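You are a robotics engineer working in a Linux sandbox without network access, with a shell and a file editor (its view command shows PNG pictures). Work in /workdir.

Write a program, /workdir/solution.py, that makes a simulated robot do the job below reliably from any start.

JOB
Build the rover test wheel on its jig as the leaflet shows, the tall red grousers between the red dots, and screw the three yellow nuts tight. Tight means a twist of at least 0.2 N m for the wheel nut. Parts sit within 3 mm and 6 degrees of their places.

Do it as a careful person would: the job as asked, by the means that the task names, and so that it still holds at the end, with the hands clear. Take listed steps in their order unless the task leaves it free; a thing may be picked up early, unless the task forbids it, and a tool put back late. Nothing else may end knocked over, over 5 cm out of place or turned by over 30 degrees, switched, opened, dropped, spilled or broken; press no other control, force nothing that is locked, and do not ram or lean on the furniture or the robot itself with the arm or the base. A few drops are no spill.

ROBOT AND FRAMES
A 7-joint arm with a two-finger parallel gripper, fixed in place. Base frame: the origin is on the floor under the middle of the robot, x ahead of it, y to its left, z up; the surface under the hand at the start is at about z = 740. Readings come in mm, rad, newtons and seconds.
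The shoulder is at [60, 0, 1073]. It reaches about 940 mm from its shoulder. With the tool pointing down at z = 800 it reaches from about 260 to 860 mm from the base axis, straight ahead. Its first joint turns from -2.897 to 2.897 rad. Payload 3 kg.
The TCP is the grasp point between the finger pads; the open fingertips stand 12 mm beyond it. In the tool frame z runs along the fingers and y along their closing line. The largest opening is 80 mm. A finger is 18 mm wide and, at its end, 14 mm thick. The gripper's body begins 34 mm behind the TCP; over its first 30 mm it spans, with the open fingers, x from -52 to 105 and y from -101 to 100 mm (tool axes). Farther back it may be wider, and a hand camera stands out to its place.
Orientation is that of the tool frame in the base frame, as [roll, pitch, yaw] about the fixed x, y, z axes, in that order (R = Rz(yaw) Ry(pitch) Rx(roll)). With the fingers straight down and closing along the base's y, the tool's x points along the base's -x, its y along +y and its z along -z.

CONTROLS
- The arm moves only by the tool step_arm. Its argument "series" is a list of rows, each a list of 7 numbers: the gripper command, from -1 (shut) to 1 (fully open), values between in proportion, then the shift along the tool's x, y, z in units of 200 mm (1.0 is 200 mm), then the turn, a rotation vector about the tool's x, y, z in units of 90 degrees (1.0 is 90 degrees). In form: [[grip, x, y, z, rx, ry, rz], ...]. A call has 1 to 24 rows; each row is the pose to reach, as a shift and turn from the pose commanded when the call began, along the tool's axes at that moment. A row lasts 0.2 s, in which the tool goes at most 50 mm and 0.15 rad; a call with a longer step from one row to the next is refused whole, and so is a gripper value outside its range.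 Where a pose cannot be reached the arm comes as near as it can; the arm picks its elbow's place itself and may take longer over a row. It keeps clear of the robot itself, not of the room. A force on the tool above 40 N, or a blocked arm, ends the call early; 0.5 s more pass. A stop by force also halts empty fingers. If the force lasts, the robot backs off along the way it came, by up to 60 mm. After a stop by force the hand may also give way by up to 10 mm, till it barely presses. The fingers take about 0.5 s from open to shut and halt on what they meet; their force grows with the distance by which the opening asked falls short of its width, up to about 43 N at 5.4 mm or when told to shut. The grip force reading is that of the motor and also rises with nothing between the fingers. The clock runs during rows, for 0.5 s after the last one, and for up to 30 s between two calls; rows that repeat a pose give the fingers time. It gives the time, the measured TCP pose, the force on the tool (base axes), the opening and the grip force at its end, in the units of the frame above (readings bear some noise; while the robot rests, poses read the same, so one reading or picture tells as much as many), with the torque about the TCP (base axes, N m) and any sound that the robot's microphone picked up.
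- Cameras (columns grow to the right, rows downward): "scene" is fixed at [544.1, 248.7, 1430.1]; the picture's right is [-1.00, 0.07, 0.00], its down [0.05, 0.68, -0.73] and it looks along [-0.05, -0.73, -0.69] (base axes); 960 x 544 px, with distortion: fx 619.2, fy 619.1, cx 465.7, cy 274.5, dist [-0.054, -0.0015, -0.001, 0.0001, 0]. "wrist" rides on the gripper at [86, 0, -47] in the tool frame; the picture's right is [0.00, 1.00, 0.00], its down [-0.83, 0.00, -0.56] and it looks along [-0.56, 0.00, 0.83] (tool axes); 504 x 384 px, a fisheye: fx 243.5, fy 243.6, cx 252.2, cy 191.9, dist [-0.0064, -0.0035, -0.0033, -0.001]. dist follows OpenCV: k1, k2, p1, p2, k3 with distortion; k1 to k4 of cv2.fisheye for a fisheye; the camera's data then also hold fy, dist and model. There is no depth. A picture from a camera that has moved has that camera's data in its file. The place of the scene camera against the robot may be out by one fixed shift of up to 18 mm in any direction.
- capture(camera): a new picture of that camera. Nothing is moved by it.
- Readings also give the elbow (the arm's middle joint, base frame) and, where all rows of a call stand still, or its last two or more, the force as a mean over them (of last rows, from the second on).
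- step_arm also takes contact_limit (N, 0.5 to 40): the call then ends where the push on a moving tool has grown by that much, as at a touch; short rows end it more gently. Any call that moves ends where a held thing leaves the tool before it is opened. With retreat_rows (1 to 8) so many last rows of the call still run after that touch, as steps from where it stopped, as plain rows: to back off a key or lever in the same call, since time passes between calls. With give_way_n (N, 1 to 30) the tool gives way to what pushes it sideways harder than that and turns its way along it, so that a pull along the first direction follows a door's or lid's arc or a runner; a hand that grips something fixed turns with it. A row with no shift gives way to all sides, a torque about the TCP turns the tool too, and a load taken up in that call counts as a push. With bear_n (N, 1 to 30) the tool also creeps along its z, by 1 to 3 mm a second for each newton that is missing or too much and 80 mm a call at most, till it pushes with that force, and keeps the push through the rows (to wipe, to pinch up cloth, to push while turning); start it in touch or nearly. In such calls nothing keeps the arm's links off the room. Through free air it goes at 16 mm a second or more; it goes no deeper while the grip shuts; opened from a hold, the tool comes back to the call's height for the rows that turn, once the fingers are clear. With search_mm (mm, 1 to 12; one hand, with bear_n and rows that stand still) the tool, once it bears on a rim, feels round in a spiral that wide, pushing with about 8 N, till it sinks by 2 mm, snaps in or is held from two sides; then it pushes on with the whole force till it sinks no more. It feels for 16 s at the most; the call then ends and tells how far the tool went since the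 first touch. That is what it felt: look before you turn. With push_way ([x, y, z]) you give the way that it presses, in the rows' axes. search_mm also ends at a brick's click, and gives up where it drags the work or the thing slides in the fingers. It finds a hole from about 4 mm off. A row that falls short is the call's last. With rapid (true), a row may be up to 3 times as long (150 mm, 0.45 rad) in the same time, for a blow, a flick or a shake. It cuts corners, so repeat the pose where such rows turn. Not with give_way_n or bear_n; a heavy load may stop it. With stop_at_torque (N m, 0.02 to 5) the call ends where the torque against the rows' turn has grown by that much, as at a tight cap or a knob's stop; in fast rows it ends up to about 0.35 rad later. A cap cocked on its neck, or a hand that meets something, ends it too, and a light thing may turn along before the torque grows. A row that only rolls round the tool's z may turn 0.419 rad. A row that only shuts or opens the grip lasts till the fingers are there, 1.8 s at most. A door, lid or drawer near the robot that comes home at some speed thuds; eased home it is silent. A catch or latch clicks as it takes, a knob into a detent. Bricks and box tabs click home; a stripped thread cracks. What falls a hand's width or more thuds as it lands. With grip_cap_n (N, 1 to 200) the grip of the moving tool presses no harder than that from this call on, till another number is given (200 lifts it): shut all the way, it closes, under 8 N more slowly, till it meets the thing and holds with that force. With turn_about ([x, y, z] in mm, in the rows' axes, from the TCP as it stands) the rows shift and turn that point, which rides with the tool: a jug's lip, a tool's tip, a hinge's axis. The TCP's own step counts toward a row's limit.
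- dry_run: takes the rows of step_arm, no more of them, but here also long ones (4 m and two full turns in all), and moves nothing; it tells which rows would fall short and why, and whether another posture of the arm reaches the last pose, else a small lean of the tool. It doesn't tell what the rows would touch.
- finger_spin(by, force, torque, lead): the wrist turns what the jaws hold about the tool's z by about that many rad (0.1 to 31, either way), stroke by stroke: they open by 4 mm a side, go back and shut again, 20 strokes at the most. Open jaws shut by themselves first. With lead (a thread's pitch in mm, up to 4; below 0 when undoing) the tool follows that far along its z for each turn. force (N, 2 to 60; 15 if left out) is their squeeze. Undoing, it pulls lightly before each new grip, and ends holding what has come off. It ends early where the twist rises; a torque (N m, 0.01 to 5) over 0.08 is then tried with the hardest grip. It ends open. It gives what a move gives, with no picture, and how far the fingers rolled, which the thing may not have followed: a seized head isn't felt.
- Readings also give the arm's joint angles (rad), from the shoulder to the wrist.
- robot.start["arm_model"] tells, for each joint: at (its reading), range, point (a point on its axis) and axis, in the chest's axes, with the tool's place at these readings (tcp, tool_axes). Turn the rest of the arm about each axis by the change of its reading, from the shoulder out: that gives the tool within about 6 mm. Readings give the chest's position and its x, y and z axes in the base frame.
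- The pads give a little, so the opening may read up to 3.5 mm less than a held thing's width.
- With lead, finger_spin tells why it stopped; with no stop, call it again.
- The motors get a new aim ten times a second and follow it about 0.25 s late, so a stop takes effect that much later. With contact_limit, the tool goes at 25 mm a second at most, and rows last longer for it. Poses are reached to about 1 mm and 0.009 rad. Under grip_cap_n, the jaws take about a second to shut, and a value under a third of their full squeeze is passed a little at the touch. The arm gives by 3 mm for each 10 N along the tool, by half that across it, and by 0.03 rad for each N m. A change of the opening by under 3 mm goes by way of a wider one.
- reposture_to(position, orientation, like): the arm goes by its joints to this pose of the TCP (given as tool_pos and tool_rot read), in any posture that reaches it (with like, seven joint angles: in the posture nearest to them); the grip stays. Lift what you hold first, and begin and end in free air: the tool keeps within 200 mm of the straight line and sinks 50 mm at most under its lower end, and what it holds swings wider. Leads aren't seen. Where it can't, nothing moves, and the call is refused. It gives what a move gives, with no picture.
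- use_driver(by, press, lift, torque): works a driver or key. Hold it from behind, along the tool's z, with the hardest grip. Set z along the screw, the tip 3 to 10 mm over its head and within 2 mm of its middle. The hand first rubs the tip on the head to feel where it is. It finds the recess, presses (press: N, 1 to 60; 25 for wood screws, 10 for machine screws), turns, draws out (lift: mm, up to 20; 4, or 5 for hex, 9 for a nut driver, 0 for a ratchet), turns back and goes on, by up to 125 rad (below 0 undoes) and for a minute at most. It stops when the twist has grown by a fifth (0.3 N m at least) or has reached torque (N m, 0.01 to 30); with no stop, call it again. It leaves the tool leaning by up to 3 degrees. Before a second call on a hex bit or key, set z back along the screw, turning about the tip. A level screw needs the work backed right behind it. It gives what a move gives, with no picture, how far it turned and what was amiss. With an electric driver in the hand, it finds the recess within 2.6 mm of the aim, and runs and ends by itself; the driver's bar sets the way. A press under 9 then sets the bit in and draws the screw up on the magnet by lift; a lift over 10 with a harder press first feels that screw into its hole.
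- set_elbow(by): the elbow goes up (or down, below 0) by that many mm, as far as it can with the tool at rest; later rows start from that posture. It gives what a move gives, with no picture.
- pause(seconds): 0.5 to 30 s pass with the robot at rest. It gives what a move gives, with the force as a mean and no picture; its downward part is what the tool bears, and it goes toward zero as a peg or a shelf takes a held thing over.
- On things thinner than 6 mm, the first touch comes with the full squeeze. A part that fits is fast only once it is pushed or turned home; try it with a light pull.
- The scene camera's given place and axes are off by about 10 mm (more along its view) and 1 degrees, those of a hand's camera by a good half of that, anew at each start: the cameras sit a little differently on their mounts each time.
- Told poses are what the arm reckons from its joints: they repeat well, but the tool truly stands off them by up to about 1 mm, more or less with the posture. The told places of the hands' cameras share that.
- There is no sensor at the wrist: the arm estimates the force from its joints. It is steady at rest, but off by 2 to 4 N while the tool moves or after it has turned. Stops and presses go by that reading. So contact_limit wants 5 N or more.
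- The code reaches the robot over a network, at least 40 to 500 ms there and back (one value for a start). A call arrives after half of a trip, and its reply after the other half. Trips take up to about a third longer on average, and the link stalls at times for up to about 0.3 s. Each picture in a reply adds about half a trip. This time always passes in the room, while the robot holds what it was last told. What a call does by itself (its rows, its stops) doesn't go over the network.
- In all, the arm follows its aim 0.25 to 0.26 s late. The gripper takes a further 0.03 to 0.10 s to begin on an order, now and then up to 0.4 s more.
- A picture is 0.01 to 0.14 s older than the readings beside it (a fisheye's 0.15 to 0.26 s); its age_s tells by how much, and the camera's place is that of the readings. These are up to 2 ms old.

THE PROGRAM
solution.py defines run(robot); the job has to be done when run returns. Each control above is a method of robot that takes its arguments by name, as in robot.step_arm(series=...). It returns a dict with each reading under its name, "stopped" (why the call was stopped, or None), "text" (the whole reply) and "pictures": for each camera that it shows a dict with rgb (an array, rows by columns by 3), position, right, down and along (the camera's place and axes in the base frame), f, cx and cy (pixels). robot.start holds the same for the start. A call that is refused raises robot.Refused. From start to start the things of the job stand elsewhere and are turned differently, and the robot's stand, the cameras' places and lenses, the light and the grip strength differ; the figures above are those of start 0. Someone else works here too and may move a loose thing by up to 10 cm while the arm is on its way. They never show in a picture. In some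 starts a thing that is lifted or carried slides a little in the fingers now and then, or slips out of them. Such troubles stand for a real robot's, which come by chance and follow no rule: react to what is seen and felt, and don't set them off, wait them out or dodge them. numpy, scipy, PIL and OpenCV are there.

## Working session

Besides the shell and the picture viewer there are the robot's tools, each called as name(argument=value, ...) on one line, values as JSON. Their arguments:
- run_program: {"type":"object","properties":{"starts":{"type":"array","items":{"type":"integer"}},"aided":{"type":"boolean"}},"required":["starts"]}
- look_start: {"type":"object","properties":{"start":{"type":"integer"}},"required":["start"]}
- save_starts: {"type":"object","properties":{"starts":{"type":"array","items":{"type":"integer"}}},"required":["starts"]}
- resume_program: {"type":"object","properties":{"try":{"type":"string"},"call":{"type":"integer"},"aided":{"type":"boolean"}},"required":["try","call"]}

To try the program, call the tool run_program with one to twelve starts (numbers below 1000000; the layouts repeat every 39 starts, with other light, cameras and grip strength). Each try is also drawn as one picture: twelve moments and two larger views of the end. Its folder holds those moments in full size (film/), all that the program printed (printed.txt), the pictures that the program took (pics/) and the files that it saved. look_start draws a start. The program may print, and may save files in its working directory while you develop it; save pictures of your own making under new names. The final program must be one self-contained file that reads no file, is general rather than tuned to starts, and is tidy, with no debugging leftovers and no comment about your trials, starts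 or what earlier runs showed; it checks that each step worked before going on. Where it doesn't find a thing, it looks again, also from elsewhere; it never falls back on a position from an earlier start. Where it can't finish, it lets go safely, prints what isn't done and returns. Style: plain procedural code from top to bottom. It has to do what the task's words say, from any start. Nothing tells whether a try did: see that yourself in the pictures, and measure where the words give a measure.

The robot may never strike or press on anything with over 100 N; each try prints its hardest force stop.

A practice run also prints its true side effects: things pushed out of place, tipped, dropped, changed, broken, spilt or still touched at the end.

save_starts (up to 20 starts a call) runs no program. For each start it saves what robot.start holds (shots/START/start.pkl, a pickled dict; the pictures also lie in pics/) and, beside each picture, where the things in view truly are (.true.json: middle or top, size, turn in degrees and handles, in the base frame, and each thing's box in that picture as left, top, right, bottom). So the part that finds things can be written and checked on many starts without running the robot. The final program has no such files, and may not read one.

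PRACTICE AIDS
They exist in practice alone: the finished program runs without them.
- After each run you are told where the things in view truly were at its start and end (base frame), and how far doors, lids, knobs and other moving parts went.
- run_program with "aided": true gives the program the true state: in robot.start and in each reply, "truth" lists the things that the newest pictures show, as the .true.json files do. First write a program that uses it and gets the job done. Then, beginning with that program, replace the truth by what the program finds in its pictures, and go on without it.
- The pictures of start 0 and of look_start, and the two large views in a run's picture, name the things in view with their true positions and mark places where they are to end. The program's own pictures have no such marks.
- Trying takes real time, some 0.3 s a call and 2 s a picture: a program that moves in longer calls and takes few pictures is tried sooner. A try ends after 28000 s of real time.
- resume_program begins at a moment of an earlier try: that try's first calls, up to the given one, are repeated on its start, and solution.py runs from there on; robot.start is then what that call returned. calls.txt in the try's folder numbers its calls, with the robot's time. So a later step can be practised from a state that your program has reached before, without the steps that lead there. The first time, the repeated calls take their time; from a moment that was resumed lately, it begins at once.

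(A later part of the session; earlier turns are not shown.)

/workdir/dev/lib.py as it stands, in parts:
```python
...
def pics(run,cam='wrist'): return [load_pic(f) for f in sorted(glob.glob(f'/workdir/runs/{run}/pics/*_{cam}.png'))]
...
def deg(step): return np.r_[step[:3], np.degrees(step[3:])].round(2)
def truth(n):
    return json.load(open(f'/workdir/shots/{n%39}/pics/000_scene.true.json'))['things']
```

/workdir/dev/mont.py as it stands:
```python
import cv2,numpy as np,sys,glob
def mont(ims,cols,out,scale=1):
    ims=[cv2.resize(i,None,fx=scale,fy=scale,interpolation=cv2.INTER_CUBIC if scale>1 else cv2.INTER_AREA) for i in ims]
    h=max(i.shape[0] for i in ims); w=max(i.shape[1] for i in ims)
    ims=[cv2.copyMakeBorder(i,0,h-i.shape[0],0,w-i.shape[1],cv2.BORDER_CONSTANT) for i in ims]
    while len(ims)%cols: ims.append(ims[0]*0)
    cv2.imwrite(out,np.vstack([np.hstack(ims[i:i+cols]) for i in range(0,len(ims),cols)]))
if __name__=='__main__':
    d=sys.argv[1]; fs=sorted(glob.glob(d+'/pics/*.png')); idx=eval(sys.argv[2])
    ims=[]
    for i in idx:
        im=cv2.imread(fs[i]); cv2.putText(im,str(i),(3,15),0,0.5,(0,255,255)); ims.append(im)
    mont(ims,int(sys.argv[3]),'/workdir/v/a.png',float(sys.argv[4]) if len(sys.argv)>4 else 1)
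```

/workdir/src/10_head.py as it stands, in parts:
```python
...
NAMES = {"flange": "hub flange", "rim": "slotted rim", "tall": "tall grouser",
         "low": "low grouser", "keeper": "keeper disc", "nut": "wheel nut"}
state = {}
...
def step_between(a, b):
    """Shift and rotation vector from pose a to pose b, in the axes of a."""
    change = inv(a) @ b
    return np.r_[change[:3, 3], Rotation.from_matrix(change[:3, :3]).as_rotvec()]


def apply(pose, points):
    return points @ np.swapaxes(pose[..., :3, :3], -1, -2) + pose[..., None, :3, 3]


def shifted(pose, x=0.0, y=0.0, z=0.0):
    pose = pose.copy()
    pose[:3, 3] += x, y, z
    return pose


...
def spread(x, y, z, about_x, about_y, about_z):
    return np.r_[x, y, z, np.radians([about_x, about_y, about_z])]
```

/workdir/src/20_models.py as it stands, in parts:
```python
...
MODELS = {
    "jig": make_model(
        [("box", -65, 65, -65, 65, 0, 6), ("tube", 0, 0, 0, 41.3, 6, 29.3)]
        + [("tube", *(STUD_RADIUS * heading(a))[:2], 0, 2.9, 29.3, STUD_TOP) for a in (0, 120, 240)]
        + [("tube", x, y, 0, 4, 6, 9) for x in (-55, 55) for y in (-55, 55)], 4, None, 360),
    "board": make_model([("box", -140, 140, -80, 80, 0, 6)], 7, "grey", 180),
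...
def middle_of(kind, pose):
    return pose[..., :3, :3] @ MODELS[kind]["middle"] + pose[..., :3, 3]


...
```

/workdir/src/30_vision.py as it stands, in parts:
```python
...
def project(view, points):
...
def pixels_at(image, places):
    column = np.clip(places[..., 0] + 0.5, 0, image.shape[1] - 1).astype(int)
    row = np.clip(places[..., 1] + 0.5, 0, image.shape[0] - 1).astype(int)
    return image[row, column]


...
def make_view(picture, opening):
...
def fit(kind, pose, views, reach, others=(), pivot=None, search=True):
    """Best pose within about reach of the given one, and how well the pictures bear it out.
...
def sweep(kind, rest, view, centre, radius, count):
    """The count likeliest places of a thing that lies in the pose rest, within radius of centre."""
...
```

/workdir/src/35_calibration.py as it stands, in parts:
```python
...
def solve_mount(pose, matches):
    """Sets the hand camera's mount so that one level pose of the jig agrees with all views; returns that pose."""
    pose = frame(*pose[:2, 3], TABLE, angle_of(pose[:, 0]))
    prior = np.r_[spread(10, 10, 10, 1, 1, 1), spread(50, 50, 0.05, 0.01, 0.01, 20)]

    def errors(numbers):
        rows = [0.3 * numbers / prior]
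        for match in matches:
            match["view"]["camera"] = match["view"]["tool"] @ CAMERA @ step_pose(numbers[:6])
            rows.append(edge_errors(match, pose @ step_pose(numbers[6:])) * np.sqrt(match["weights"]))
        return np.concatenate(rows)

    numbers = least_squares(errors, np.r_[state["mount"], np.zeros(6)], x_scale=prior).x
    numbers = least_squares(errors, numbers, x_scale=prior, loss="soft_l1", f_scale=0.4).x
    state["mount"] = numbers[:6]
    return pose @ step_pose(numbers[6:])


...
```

```bash
cd /workdir && sed -i 's/spread(50, 50, 0.05, 0.01, 0.01, 20)/spread(50, 50, 0.1, 0.01, 0.01, 20)/' src/35_calibration.py && cat > dev/t12.py <<'E'
from lib import *
C=pickle.load(open('cal.pkl','rb'))
def views_of(kind,pose,views,count=3):
    body=apply(pose,MODELS[kind]['body'])
    seeing=[v for v in views if pixels_at(v['free'],project(v,body)).mean()>0.6]
    return sorted(seeing,key=lambda v:norm(v['camera'][:3,3]-body.mean(0)))[:count]
N={v:k for k,v in NAMES.items()}; N['parts board']='board'
for run,(sh,m,J) in list(C.items())[int(sys.argv[1])::2]:
    n=int(run.split('start')[1]); state.update(camera_shift=sh,mount=m)
    V=[make_view(p,80) for p in pics(run)[1:8]]
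    things=[dict(kind='jig',pose=J)]
    T=truth(n); print(run)
    for kind,cnt,z,vi in (('leaflet',1,0,0),('board',1,0,0),('rim',1,0,0),('keeper',1,0,0),('flange',1,0,0),('nut',3,6,5),('tall',3,6,5),('low',6,6,5)):
        t0=time.time()
        ctr,rad=(J[:3,3],380) if z==0 else (things[2]['pose'][:3,3],200)
        seeds=sweep(kind,shifted(MODELS[kind]['rests'][0],z=z),V[vi],ctr,rad,cnt+3)
        if kind in('rim','keeper','flange'): seeds+=sweep(kind,np.eye(4),V[4],ctr,rad,1)+sweep(kind,np.eye(4),V[3],ctr,rad,1)
        t1=time.time()
        F=[fit(kind,p,views_of(kind,p,V),spread(4,4,.3,.1,.1,10 if z else 4),things) for p in seeds if views_of(kind,p,V)]
        F.sort(key=lambda f:-f['quality'])
        things+=F[:cnt]
        e=[min([norm(middle_of(kind,f['pose'])[:2]-t['centre'][:2]) for t in T if N.get(t['name'])==kind] or [-1]) for f in F]
        print('  ',kind,' '.join('%.2f/%.0f'%(f['quality'],x) for f,x in zip(F,e)),'%.1f %.1fs'%(t1-t0,time.time()-t1), deg(step_between(J,F[0]['pose']@inv(MODELS[kind]['rests'][0])))[[0,1,5]] if kind in('leaflet','board') else '')
E
cd dev; export OMP_NUM_THREADS=1; (python3 t12.py 0 > /tmp/a0 & python3 t12.py 1 > /tmp/a1; wait); cat /tmp/a0 /tmp/a1 | sort -s -k1,1
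```

```text
   board 0.70/-1 0.53/-1 0.50/-1 0.14/-1 0.2 1.2s [  19.47 -211.93  170.44]
   board 0.62/-1 0.42/-1 0.38/-1 0.13/-1 0.2 1.1s [ -25.86 -209.67    4.8 ]
   board 0.69/-1 0.46/-1 0.43/-1 0.14/-1 0.2 1.2s [ -22.2  -210.5    13.55]
   board 0.67/-1 0.48/-1 0.47/-1 0.47/-1 0.2 1.3s [   1.32 -213.99    5.96]
   board 0.63/-1 0.30/-1 0.13/-1 0.12/-1 0.2 1.1s [ -67.66 -227.25 -178.86]
   board 0.77/-1 0.61/-1 0.21/-1 0.20/-1 0.2 1.2s [ -71.33 -188.16   -4.55]
   board 0.78/-1 0.52/-1 0.25/-1 0.13/-1 0.2 1.1s [ -35.68 -233.07   -2.55]
   board 0.76/-1 0.54/-1 0.54/-1 0.13/-1 0.2 1.2s [  37.43 -196.12   11.63]
   board 0.70/1 0.51/19 0.38/52 0.31/91 0.2 1.1s [ -13.99 -197.65   -5.64]
   board 0.67/-1 0.53/-1 0.50/-1 0.16/-1 0.2 1.1s [ -28.65 -226.15    1.38]
   board 0.71/-1 0.52/-1 0.50/-1 0.08/-1 0.2 1.2s [  10.48 -227.71   -5.04]
   board 0.67/-1 0.48/-1 0.41/-1 0.22/-1 0.2 1.2s [  -6.36 -205.8    14.12]
   board 0.72/-1 0.54/-1 0.53/-1 0.37/-1 0.2 1.2s [ -99.59 -187.82   -6.97]
   flange 0.73/2 0.73/2 0.73/2 0.16/11 0.15/17 0.13/11 0.3 1.8s 
   flange 0.72/0 0.72/0 0.53/1 0.15/9 0.12/10 0.12/11 0.3 1.7s 
   flange 0.78/1 0.78/1 0.78/1 0.13/9 0.12/12 0.09/12 0.3 1.7s 
   flange 0.81/2 0.81/2 0.81/2 0.25/11 0.16/15 0.13/9 0.3 1.8s 
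   flange 0.79/2 0.79/2 0.79/2 0.21/13 0.16/14 0.12/23 0.3 1.8s 
   flange 0.80/2 0.80/2 0.80/2 0.16/11 0.10/13 0.06/15 0.3 1.7s 
   flange 0.73/1 0.72/1 0.57/1 0.14/11 0.11/12 0.07/25 0.3 1.7s 
   flange 0.84/0 0.84/0 0.19/16 0.17/10 0.11/19 0.09/28 0.3 1.8s 
   flange 0.85/0 0.85/0 0.85/0 0.20/13 0.15/21 0.15/15 0.3 1.8s 
   flange 0.72/1 0.72/1 0.53/1 0.16/14 0.14/12 0.10/12 0.3 1.8s 
   flange 0.80/1 0.80/1 0.80/1 0.16/12 0.13/12 0.08/16 0.3 1.8s 
   flange 0.85/1 0.85/1 0.85/1 0.13/11 0.12/11 0.08/28 0.3 1.9s 
   flange 0.82/1 0.82/1 0.82/1 0.15/12 0.14/26 0.13/25 0.3 1.7s 
   keeper 0.78/2 0.78/2 0.78/2 0.18/10 0.06/21 0.02/463 0.2 1.8s 
   keeper 0.77/1 0.77/1 0.77/1 0.63/1 0.22/7 0.16/11 0.2 1.7s 
   keeper 0.76/1 0.76/1 0.75/1 0.31/3 0.25/5 0.15/9 0.3 1.8s 
   keeper 0.74/2 0.74/2 0.74/2 0.57/2 0.21/11 0.13/33 0.3 1.9s 
   keeper 0.75/3 0.75/3 0.75/3 0.65/2 0.56/3 0.10/19 0.2 1.3s 
   keeper 0.80/1 0.80/1 0.80/1 0.68/2 0.27/9 0.12/29 0.2 1.8s 
   keeper 0.76/1 0.76/1 0.76/1 0.62/1 0.17/9 0.07/31 0.2 1.7s 
   keeper 0.85/0 0.85/0 0.85/0 0.22/6 0.22/7 0.03/461 0.2 1.8s 
   keeper 0.84/0 0.84/0 0.84/0 0.65/1 0.64/1 0.10/22 0.2 1.7s 
   keeper 0.66/1 0.66/1 0.66/1 0.54/2 0.16/9 0.07/16 0.2 1.7s 
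   keeper 0.69/1 0.65/1 0.58/1 0.36/5 0.14/24 0.13/26 0.2 1.8s 
   keeper 0.81/2 0.81/2 0.81/2 0.59/3 0.31/4 0.29/6 0.2 1.8s 
   keeper 0.79/1 0.74/1 0.74/1 0.64/2 0.62/1 0.09/16 0.2 1.8s 
   leaflet 0.10/-1 0.09/-1 0.08/-1 0.06/-1 0.5 0.6s [ -14.01 -170.37   72.51]
   leaflet 0.12/-1 0.07/-1 0.06/-1 0.06/-1 0.5 0.7s [-112.79 -137.3    95.76]
   leaflet 0.41/-1 0.35/-1 0.31/-1 0.28/-1 0.5 0.6s [ -58.05 -134.3   103.6 ]
   leaflet 0.15/-1 0.11/-1 0.09/-1 0.09/-1 0.6 0.5s [   8.77 -356.73   41.63]
   leaflet 0.15/-1 0.12/-1 0.12/-1 0.10/-1 0.5 0.8s [-69.76 137.71 -75.79]
   leaflet 0.60/-1 0.54/-1 0.38/-1 0.18/-1 0.5 0.4s [  80.41 -143.06 -172.12]
   leaflet 0.59/-1 0.55/-1 0.32/-1 0.09/-1 0.5 0.5s [204.47 -29.21   1.91]
   leaflet 0.22/-1 0.22/-1 0.19/-1 0.16/-1 0.5 0.6s [116.5  -91.91 103.91]
   leaflet 0.20/-1 0.16/-1 0.12/-1 0.08/-1 0.5 0.6s [-108.14 -292.57   49.  ]
   leaflet 0.60/-1 0.09/-1 0.07/-1 0.5 0.3s [215.9    3.56   0.1 ]
   leaflet 0.68/-1 0.17/-1 0.13/-1 0.10/-1 0.6 0.6s [202.87 -13.32  -0.29]
   leaflet 0.24/-1 0.15/-1 0.14/-1 0.6 0.4s [-125.26 -142.98  101.44]
   leaflet 0.18/-1 0.17/-1 0.16/-1 0.15/-1 0.6 0.4s [  46.43 -400.67   47.32]
   low 0.56/1 0.50/1 0.43/2 0.31/24 0.29/3 0.21/22 0.20/16 0.20/100 0.04/87 0.2 2.7s 
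   low 0.45/1 0.40/1 0.39/1 0.34/20 0.22/133 0.20/163 0.19/119 0.18/18 0.18/17 0.1 2.7s 
   low 0.51/2 0.47/1 0.46/0 0.27/23 0.21/24 0.19/11 0.18/16 0.17/17 0.03/87 0.2 2.8s 
   low 0.54/0 0.52/2 0.51/1 0.50/2 0.31/21 0.28/21 0.21/20 0.20/123 0.18/116 0.1 3.0s 
   low 0.48/0 0.47/1 0.44/1 0.30/23 0.28/22 0.24/21 0.23/159 0.19/165 0.11/118 0.2 2.6s 
   low 0.59/1 0.53/1 0.52/1 0.32/22 0.27/137 0.26/21 0.25/22 0.17/123 0.08/147 0.2 2.6s 
   low 0.54/1 0.49/2 0.44/0 0.33/21 0.25/20 0.24/22 0.21/24 0.12/125 0.05/120 0.2 2.6s 
   low 0.59/1 0.57/1 0.54/1 0.30/22 0.30/20 0.26/97 0.26/21 0.25/18 0.04/160 0.2 2.8s 
   low 0.65/1 0.57/1 0.57/1 0.53/1 0.53/1 0.35/25 0.20/101 0.18/182 0.03/73 0.2 2.6s 
   low 0.54/1 0.46/1 0.41/5 0.26/117 0.22/19 0.19/15 0.18/25 0.18/22 0.15/124 0.1 2.8s 
   low 0.52/0 0.26/3 0.25/17 0.22/16 0.20/22 0.18/21 0.16/122 0.10/182 0.04/101 0.2 2.7s 
   low 0.56/1 0.51/1 0.51/0 0.48/1 0.47/1 0.36/22 0.32/22 0.26/14 0.09/107 0.2 2.9s 
   low 0.47/1 0.43/1 0.36/20 0.27/22 0.24/18 0.19/22 0.18/55 0.13/135 0.08/103 0.2 2.6s 
   nut 0.56/1 0.56/1 0.55/1 0.06/285 0.00/136 0.00/192 0.0 1.7s 
   nut 0.52/1 0.51/1 0.49/2 0.20/4 0.00/70 0.00/64 0.0 1.7s 
   nut 0.57/1 0.54/1 0.54/1 0.00/71 0.00/54 0.00/274 0.0 1.7s 
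   nut 0.64/2 0.63/1 0.39/1 0.06/17 0.06/339 0.00/73 0.0 1.7s 
   nut 0.57/2 0.54/1 0.50/2 0.16/6 0.00/138 0.00/185 0.0 1.7s 
   nut 0.72/1 0.66/1 0.61/2 0.20/6 0.00/69 0.00/132 0.0 1.7s 
   nut 0.64/1 0.59/1 0.55/2 0.19/7 0.00/126 0.00/72 0.0 1.6s 
   nut 0.74/0 0.70/1 0.65/0 0.13/15 0.00/222 0.00/59 0.0 1.7s 
   nut 0.70/1 0.65/2 0.59/0 0.08/16 0.00/136 0.00/72 0.0 1.7s 
   nut 0.60/0 0.55/1 0.53/1 0.08/18 0.03/15 0.00/84 0.0 1.6s 
   nut 0.56/1 0.53/1 0.52/1 0.08/18 0.00/182 0.00/122 0.0 1.7s 
   nut 0.65/1 0.64/1 0.61/1 0.00/298 0.00/72 0.00/134 0.0 1.8s 
   nut 0.58/1 0.58/2 0.57/1 0.00/142 0.00/148 0.00/85 0.0 1.7s 
   rim 0.52/0 0.13/318 0.09/185 0.08/199 0.08/199 0.07/203 0.2 1.8s 
   rim 0.65/2 0.65/2 0.10/305 0.10/167 0.06/176 0.05/294 0.2 1.7s 
   rim 0.50/1 0.45/1 0.14/23 0.12/23 0.09/219 0.09/225 0.2 1.8s 
   rim 0.56/2 0.10/247 0.09/245 0.09/335 0.07/411 0.07/229 0.2 1.8s 
   rim 0.57/2 0.56/2 0.11/188 0.11/189 0.10/340 0.06/171 0.2 1.8s 
   rim 0.80/1 0.61/1 0.60/1 0.11/172 0.09/310 0.07/154 0.2 1.7s 
   rim 0.44/2 0.43/2 0.10/219 0.09/209 0.09/207 0.06/190 0.2 1.5s 
   rim 0.61/0 0.55/0 0.10/424 0.10/275 0.09/270 0.07/307 0.2 1.8s 
   rim 0.68/0 0.55/0 0.55/0 0.19/19 0.09/213 0.09/58 0.2 1.7s 
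   rim 0.48/1 0.42/1 0.09/195 0.08/192 0.07/259 0.06/314 0.2 1.8s 
   rim 0.47/2 0.12/297 0.09/200 0.09/297 0.08/357 0.05/255 0.2 1.8s 
   rim 0.49/2 0.46/2 0.17/18 0.13/336 0.10/225 0.09/222 0.2 1.8s 
   rim 0.54/2 0.54/2 0.45/2 0.18/21 0.12/30 0.09/163 0.2 1.7s 
   tall 0.49/0 0.47/2 0.36/2 0.11/17 0.11/29 0.09/19 0.2 1.8s 
   tall 0.46/2 0.44/1 0.41/1 0.15/30 0.10/27 0.09/28 0.2 1.8s 
   tall 0.51/2 0.50/1 0.47/1 0.24/7 0.19/14 0.12/31 0.2 1.8s 
   tall 0.64/3 0.52/3 0.50/2 0.21/14 0.16/30 0.13/20 0.2 1.8s 
   tall 0.50/1 0.49/2 0.48/0 0.19/29 0.12/24 0.12/12 0.2 1.8s 
   tall 0.60/1 0.55/1 0.46/1 0.19/30 0.18/18 0.09/29 0.2 1.7s 
   tall 0.52/1 0.51/2 0.50/1 0.18/29 0.17/22 0.09/24 0.2 1.7s 
   tall 0.64/1 0.61/0 0.59/1 0.18/26 0.15/32 0.12/24 0.2 1.8s 
   tall 0.62/0 0.61/1 0.55/0 0.24/20 0.17/27 0.14/31 0.2 1.8s 
   tall 0.48/1 0.47/0 0.41/1 0.22/21 0.15/30 0.08/17 0.2 1.8s 
   tall 0.57/1 0.55/2 0.49/1 0.17/22 0.16/29 0.09/21 0.2 1.8s 
   tall 0.56/1 0.54/1 0.50/0 0.19/19 0.16/30 0.14/23 0.2 2.0s 
   tall 0.51/1 0.50/1 0.49/1 0.18/21 0.16/29 0.12/24 0.2 1.8s 
010_start0
010_start1
010_start12
010_start15
010_start2
010_start20
010_start26
010_start3
010_start5
010_start8
013_start33
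017_start14
017_start32
```

```bash
cd /workdir && cat src/10_head.py src/20_models.py
```

```text
"""Builds the rover test wheel on its jig.

Order of the leaflet: hub flange, slotted rim, three tall grousers, six low
grousers, keeper disc, three nuts.  Every thing is found by fitting a model of
its edges to the pictures of the hand camera, which is calibrated first.
Lengths are mm, angles degrees unless they are joint angles or rotation
vectors, and a pose is a 4 x 4 matrix in the base frame.
"""
import itertools

import cv2
import numpy as np
from numpy.linalg import inv, norm
from scipy.ndimage import gaussian_filter1d
from scipy.optimize import least_squares
from scipy.spatial.transform import Rotation

TABLE = 740.0
SHOULDER = np.array([60.0, 0.0, 1073.0])
STUD_RADIUS = 32.0          # of the circle that the three studs stand on
STUD_TOP = 105.0            # heights over the foot of the jig
FLANGE_SEAT = 30.0
RIM_SEAT = 38.0
KEEPER_SEAT = 88.0
NUT_SEAT = 92.0
THREAD_START = 98.0         # the foot of a nut that rests on the thread
PITCH = 1.0
SLOT_BACK = 48.5            # from the rim's axis to the back of a grouser
SLOT_FLOOR = 5.0
LENGTH = {"tall": 37.5, "low": 25.5}
NAMES = {"flange": "hub flange", "rim": "slotted rim", "tall": "tall grouser",
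         "low": "low grouser", "keeper": "keeper disc", "nut": "wheel nut"}

state = {}


# ---------------------------------------------------------------- poses

def frame(x=0.0, y=0.0, z=0.0, yaw=0.0, pitch=0.0, roll=0.0):
    pose = np.eye(4)
    pose[:3, :3] = Rotation.from_euler("xyz", [roll, pitch, yaw], degrees=True).as_matrix()
    pose[:3, 3] = x, y, z
    return pose


def step_pose(step):
    """Pose (or poses) of a shift and a rotation vector."""
    step = np.asarray(step, float)
    pose = np.tile(np.eye(4), step.shape[:-1] + (1, 1))
    pose[..., :3, :3] = Rotation.from_rotvec(step[..., 3:]).as_matrix()
    pose[..., :3, 3] = step[..., :3]
    return pose


def step_between(a, b):
    """Shift and rotation vector from pose a to pose b, in the axes of a."""
    change = inv(a) @ b
    return np.r_[change[:3, 3], Rotation.from_matrix(change[:3, :3]).as_rotvec()]


def apply(pose, points):
    return points @ np.swapaxes(pose[..., :3, :3], -1, -2) + pose[..., None, :3, 3]


def shifted(pose, x=0.0, y=0.0, z=0.0):
    pose = pose.copy()
    pose[:3, 3] += x, y, z
    return pose


def unit(vectors):
    return vectors / (norm(vectors, axis=-1, keepdims=True) + 1e-9)


def heading(angle):
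    return np.array([np.cos(np.radians(angle)), np.sin(np.radians(angle)), 0.0])


def angle_of(vector):
    return np.degrees(np.arctan2(vector[1], vector[0]))


def wrap(angle, period=360.0):
    return (angle + period / 2) % period - period / 2


def tilt_of(pose):
    return np.degrees(np.arccos(np.clip(pose[2, 2], -1, 1)))


def spread(x, y, z, about_x, about_y, about_z):
    return np.r_[x, y, z, np.radians([about_x, about_y, about_z])]


# ---------------------------------------------------------------- models
# A solid is ("box", x0, x1, y0, y1, z0, z1) or ("tube", x, y, inner, outer, z0, z1).
# An edge sample is a row of point, tangent, the normals of its two faces and,
# for the outline of a cylinder, the signed radius.

def line_edge(a, b, normal, other_normal, gap):
    a, b = np.array(a, float), np.array(b, float)
    count = max(1, int(norm(b - a) / gap))
    return [np.r_[a + (b - a) * (k + 0.5) / count, unit(b - a), normal, other_normal, 0]
            for k in range(count)]


def circle_edge(x, y, z, radius, up, outward, gap):
    count = max(8, int(2 * np.pi * radius / gap))
    return [np.r_[[x, y, z] + radius * heading(a), heading(a + 90), 0, 0, up, outward * heading(a), 0]
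            for a in np.arange(count) * 360 / count]


def solid_edges(solid, gap):
    rows = []
    if solid[0] == "tube":
        _, x, y, inner, outer, low, high = solid
        rows += circle_edge(x, y, high, outer, 1, 1, gap) + circle_edge(x, y, low, outer, -1, 1, gap)
        if inner:
            rows += circle_edge(x, y, high, inner, 1, 0, gap) + circle_edge(x, y, low, inner, -1, 0, gap)
        for z in np.arange(low + gap, high - gap / 2, gap):
            rows += [np.r_[x, y, z, 0, 0, 1, np.zeros(6), side * outer] for side in (-1, 1)]
        return rows
    limits, axes = np.reshape(solid[1:], (3, 2)).astype(float), np.eye(3)
    for along, i, j in itertools.product(range(3), (0, 1), (0, 1)):
        u, v = (along + 1) % 3, (along + 2) % 3
        corner = axes[u] * limits[u, i] + axes[v] * limits[v, j]
        a, b = (corner + axes[along] * end for end in limits[along])
        rows += line_edge(a, b, axes[u] * (2 * i - 1), axes[v] * (2 * j - 1), gap)
    return rows


def distance_to(solids, points):
    """Distance of points from the solids, negative inside."""
    nearest = np.full(points.shape[:-1], np.inf)
    x, y, z = points[..., 0], points[..., 1], points[..., 2]
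    for shape, a, b, c, d, low, high in solids:
        gaps = [np.maximum(low - z, z - high)]
        if shape == "box":
            gaps += [np.maximum(a - x, x - b), np.maximum(c - y, y - d)]
        else:
            radius = np.hypot(x - a, y - b)
            gaps.append(np.maximum(c - radius, radius - d) if c else radius - d)
        outside = np.sqrt(sum(np.maximum(gap, 0) ** 2 for gap in gaps))
        nearest = np.minimum(nearest, outside + np.minimum(np.maximum.reduce(gaps), 0))
    return nearest


def make_model(solids, gap, colour, turn, marks=(), rests=None):
    """turn is the smallest turn about z that maps the thing onto itself (0: any);
    rests are the poses in which it can lie on a surface, the upright one first."""
    edges = np.array([row for solid in solids for row in solid_edges(solid, gap)])
    for normal, other in ((6, 9), (9, 6)):
        beyond = edges[:, :3] + 0.2 * edges[:, normal:normal + 3] - 0.2 * edges[:, other:other + 3]
        above = beyond + 0.4 * edges[:, other:other + 3]
        flush = (distance_to(solids, beyond) < 0) & (distance_to(solids, above) > 0)
        edges = edges[~flush]
    hull = edges[edges[:, 12] == 0, :3]
    low, high = hull.min(0), hull.max(0)
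    random = np.random.default_rng(0)
    body = random.uniform(low, high, (4000, 3))
    edges = random.permutation(np.vstack([edges, *marks]))
    return dict(solids=solids, edges=edges, hull=hull, body=body[distance_to(solids, body) < -0.4][:50],
                middle=(low + high) / 2, size=norm(high - low) / 2, colour=colour, turn=turn,
                rests=rests or [np.eye(4)])


def hole_marks(z):
    return [circle_edge(*(STUD_RADIUS * heading(a))[:2], z, 3.35, 1, 0, 1.2) for a in (0, 120, 240)]


def rim_marks():
    up = [0, 0, 1]
    outline = [(60, 1.8), (53.7, 1.8), (53.7, 5.35), (48.1, 5.35)]
    outline += [(r, -side) for r, side in reversed(outline)]
    marks = hole_marks(4.7)
    for a in range(0, 360, 40):
        corners = apply(frame(yaw=a), np.array([(r, side, 50.0) for r, side in outline]))
        marks += [line_edge(p, q, up, up, 2.5) for p, q in zip(corners, corners[1:])]
    for a, side in itertools.product((0, 120, 240), (-12.5, 12.5)):
        marks.append(circle_edge(*(52 * heading(a + side))[:2], 50.1, 3.1, 1, 0, 1.5))
    return marks


def leaflet_marks():
    front = [-1, 0, 0]
    return ([line_edge((0, y, 8), (0, y, 269), front, front, 14) for y in (-67, 67)]
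            + [line_edge((0, -200, z), (0, 200, z), front, front, 14) for z in (94.5, 182.5, 269)])


def grouser_model(kind, colour):
    length = LENGTH[kind]
    droop = np.degrees(np.arctan2(3.3, length - 4.7))
    on_side = frame(z=4.8 + 4.7 * np.sin(np.radians(droop)), pitch=droop, roll=90)
    return make_model([("box", 0, 4.7, -4.8, 4.8, 0, 45), ("box", 4.7, length, -1.5, 1.5, 0, 45)],
                      1.5, colour, 360, rests=[np.eye(4), on_side, frame(pitch=-90)])


MODELS = {
    "jig": make_model(
        [("box", -65, 65, -65, 65, 0, 6), ("tube", 0, 0, 0, 41.3, 6, 29.3)]
        + [("tube", *(STUD_RADIUS * heading(a))[:2], 0, 2.9, 29.3, STUD_TOP) for a in (0, 120, 240)]
        + [("tube", x, y, 0, 4, 6, 9) for x in (-55, 55) for y in (-55, 55)], 4, None, 360),
    "board": make_model([("box", -140, 140, -80, 80, 0, 6)], 7, "grey", 180),
    "leaflet": make_model([("box", 0, 3, -210, 210, 0, 300)], 14, None, 360, leaflet_marks(),
                          [frame(z=5, pitch=30)]),
    "flange": make_model([("tube", 0, 0, 0, 41, 0, 8), ("tube", 0, 0, 0, 13.8, 8, 22.5)],
                         4, "blue", 120, hole_marks(8)),
    "rim": make_model([("tube", 0, 0, 43.3, 60.1, 0, 50), ("tube", 0, 0, 14.4, 43.3, 0, 4.7)],
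                      5, None, 120, rim_marks()),
    "keeper": make_model([("tube", 0, 0, 0, 57.9, 0, 4.2), ("tube", 0, 0, 0, 12.4, 4.2, 16.5)],
                         4, "green", 120, hole_marks(4.2)),
    "tall": grouser_model("tall", "red"),
    "low": grouser_model("low", "black"),
    "nut": make_model([("tube", 0, 0, 3.1, 7, 0, 14), ("tube", 0, 0, 3.1, 12.8, 14, 26)], 2, "yellow", 0,
                      rests=[np.eye(4), frame(z=12.8, pitch=90), frame(z=26, pitch=180)]),
}
CLIPS = [frame(x, y, 6) for x in (-46, 21, 88) for y in (-52, 0, 52)]
CAMERA = frame(85.7, 0, -46.6, pitch=-34.23) @ frame(yaw=90)


def hand_solids(opening):
    """The hand in the tool frame: finger tips, finger roots, body, and the boxes on its two sides."""
    half = opening / 2
    solids = []
    for inner, outer, width, back, front in ((0, 14, 9, -6, 11.5), (6, 19, 10, -14, -6), (8, 25, 10.5, -34, -14)):
        solids += [("box", -width, width, half + inner, half + outer, back, front),
                   ("box", -width, width, -half - outer, -half - inner, back, front)]
    return solids + [("box", -22, 22, -102, 102, -105, -34), ("box", -52, 33, -32, 32, -105, -34),
                     ("box", 70, 106, -16, 16, -80, -34)]


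def middle_of(kind, pose):
    return pose[..., :3, :3] @ MODELS[kind]["middle"] + pose[..., :3, 3]


def twins(kind, pose):
    """All the poses in which the thing looks and fits the same."""
    if kind in LENGTH:
        return [pose, pose @ frame(z=45, roll=180)]
    return [pose @ frame(yaw=a) for a in range(0, 360, MODELS[kind]["turn"] or 15)]


def misfit(kind, pose, wanted):
    """Distance and angle between two poses of a thing."""
    distance = norm(middle_of(kind, pose) - middle_of(kind, wanted))
    if kind == "nut":
        return distance, tilt_of(inv(wanted) @ pose)
    return distance, min(np.degrees(norm(step_between(wanted, twin)[3:])) for twin in twins(kind, pose))
```

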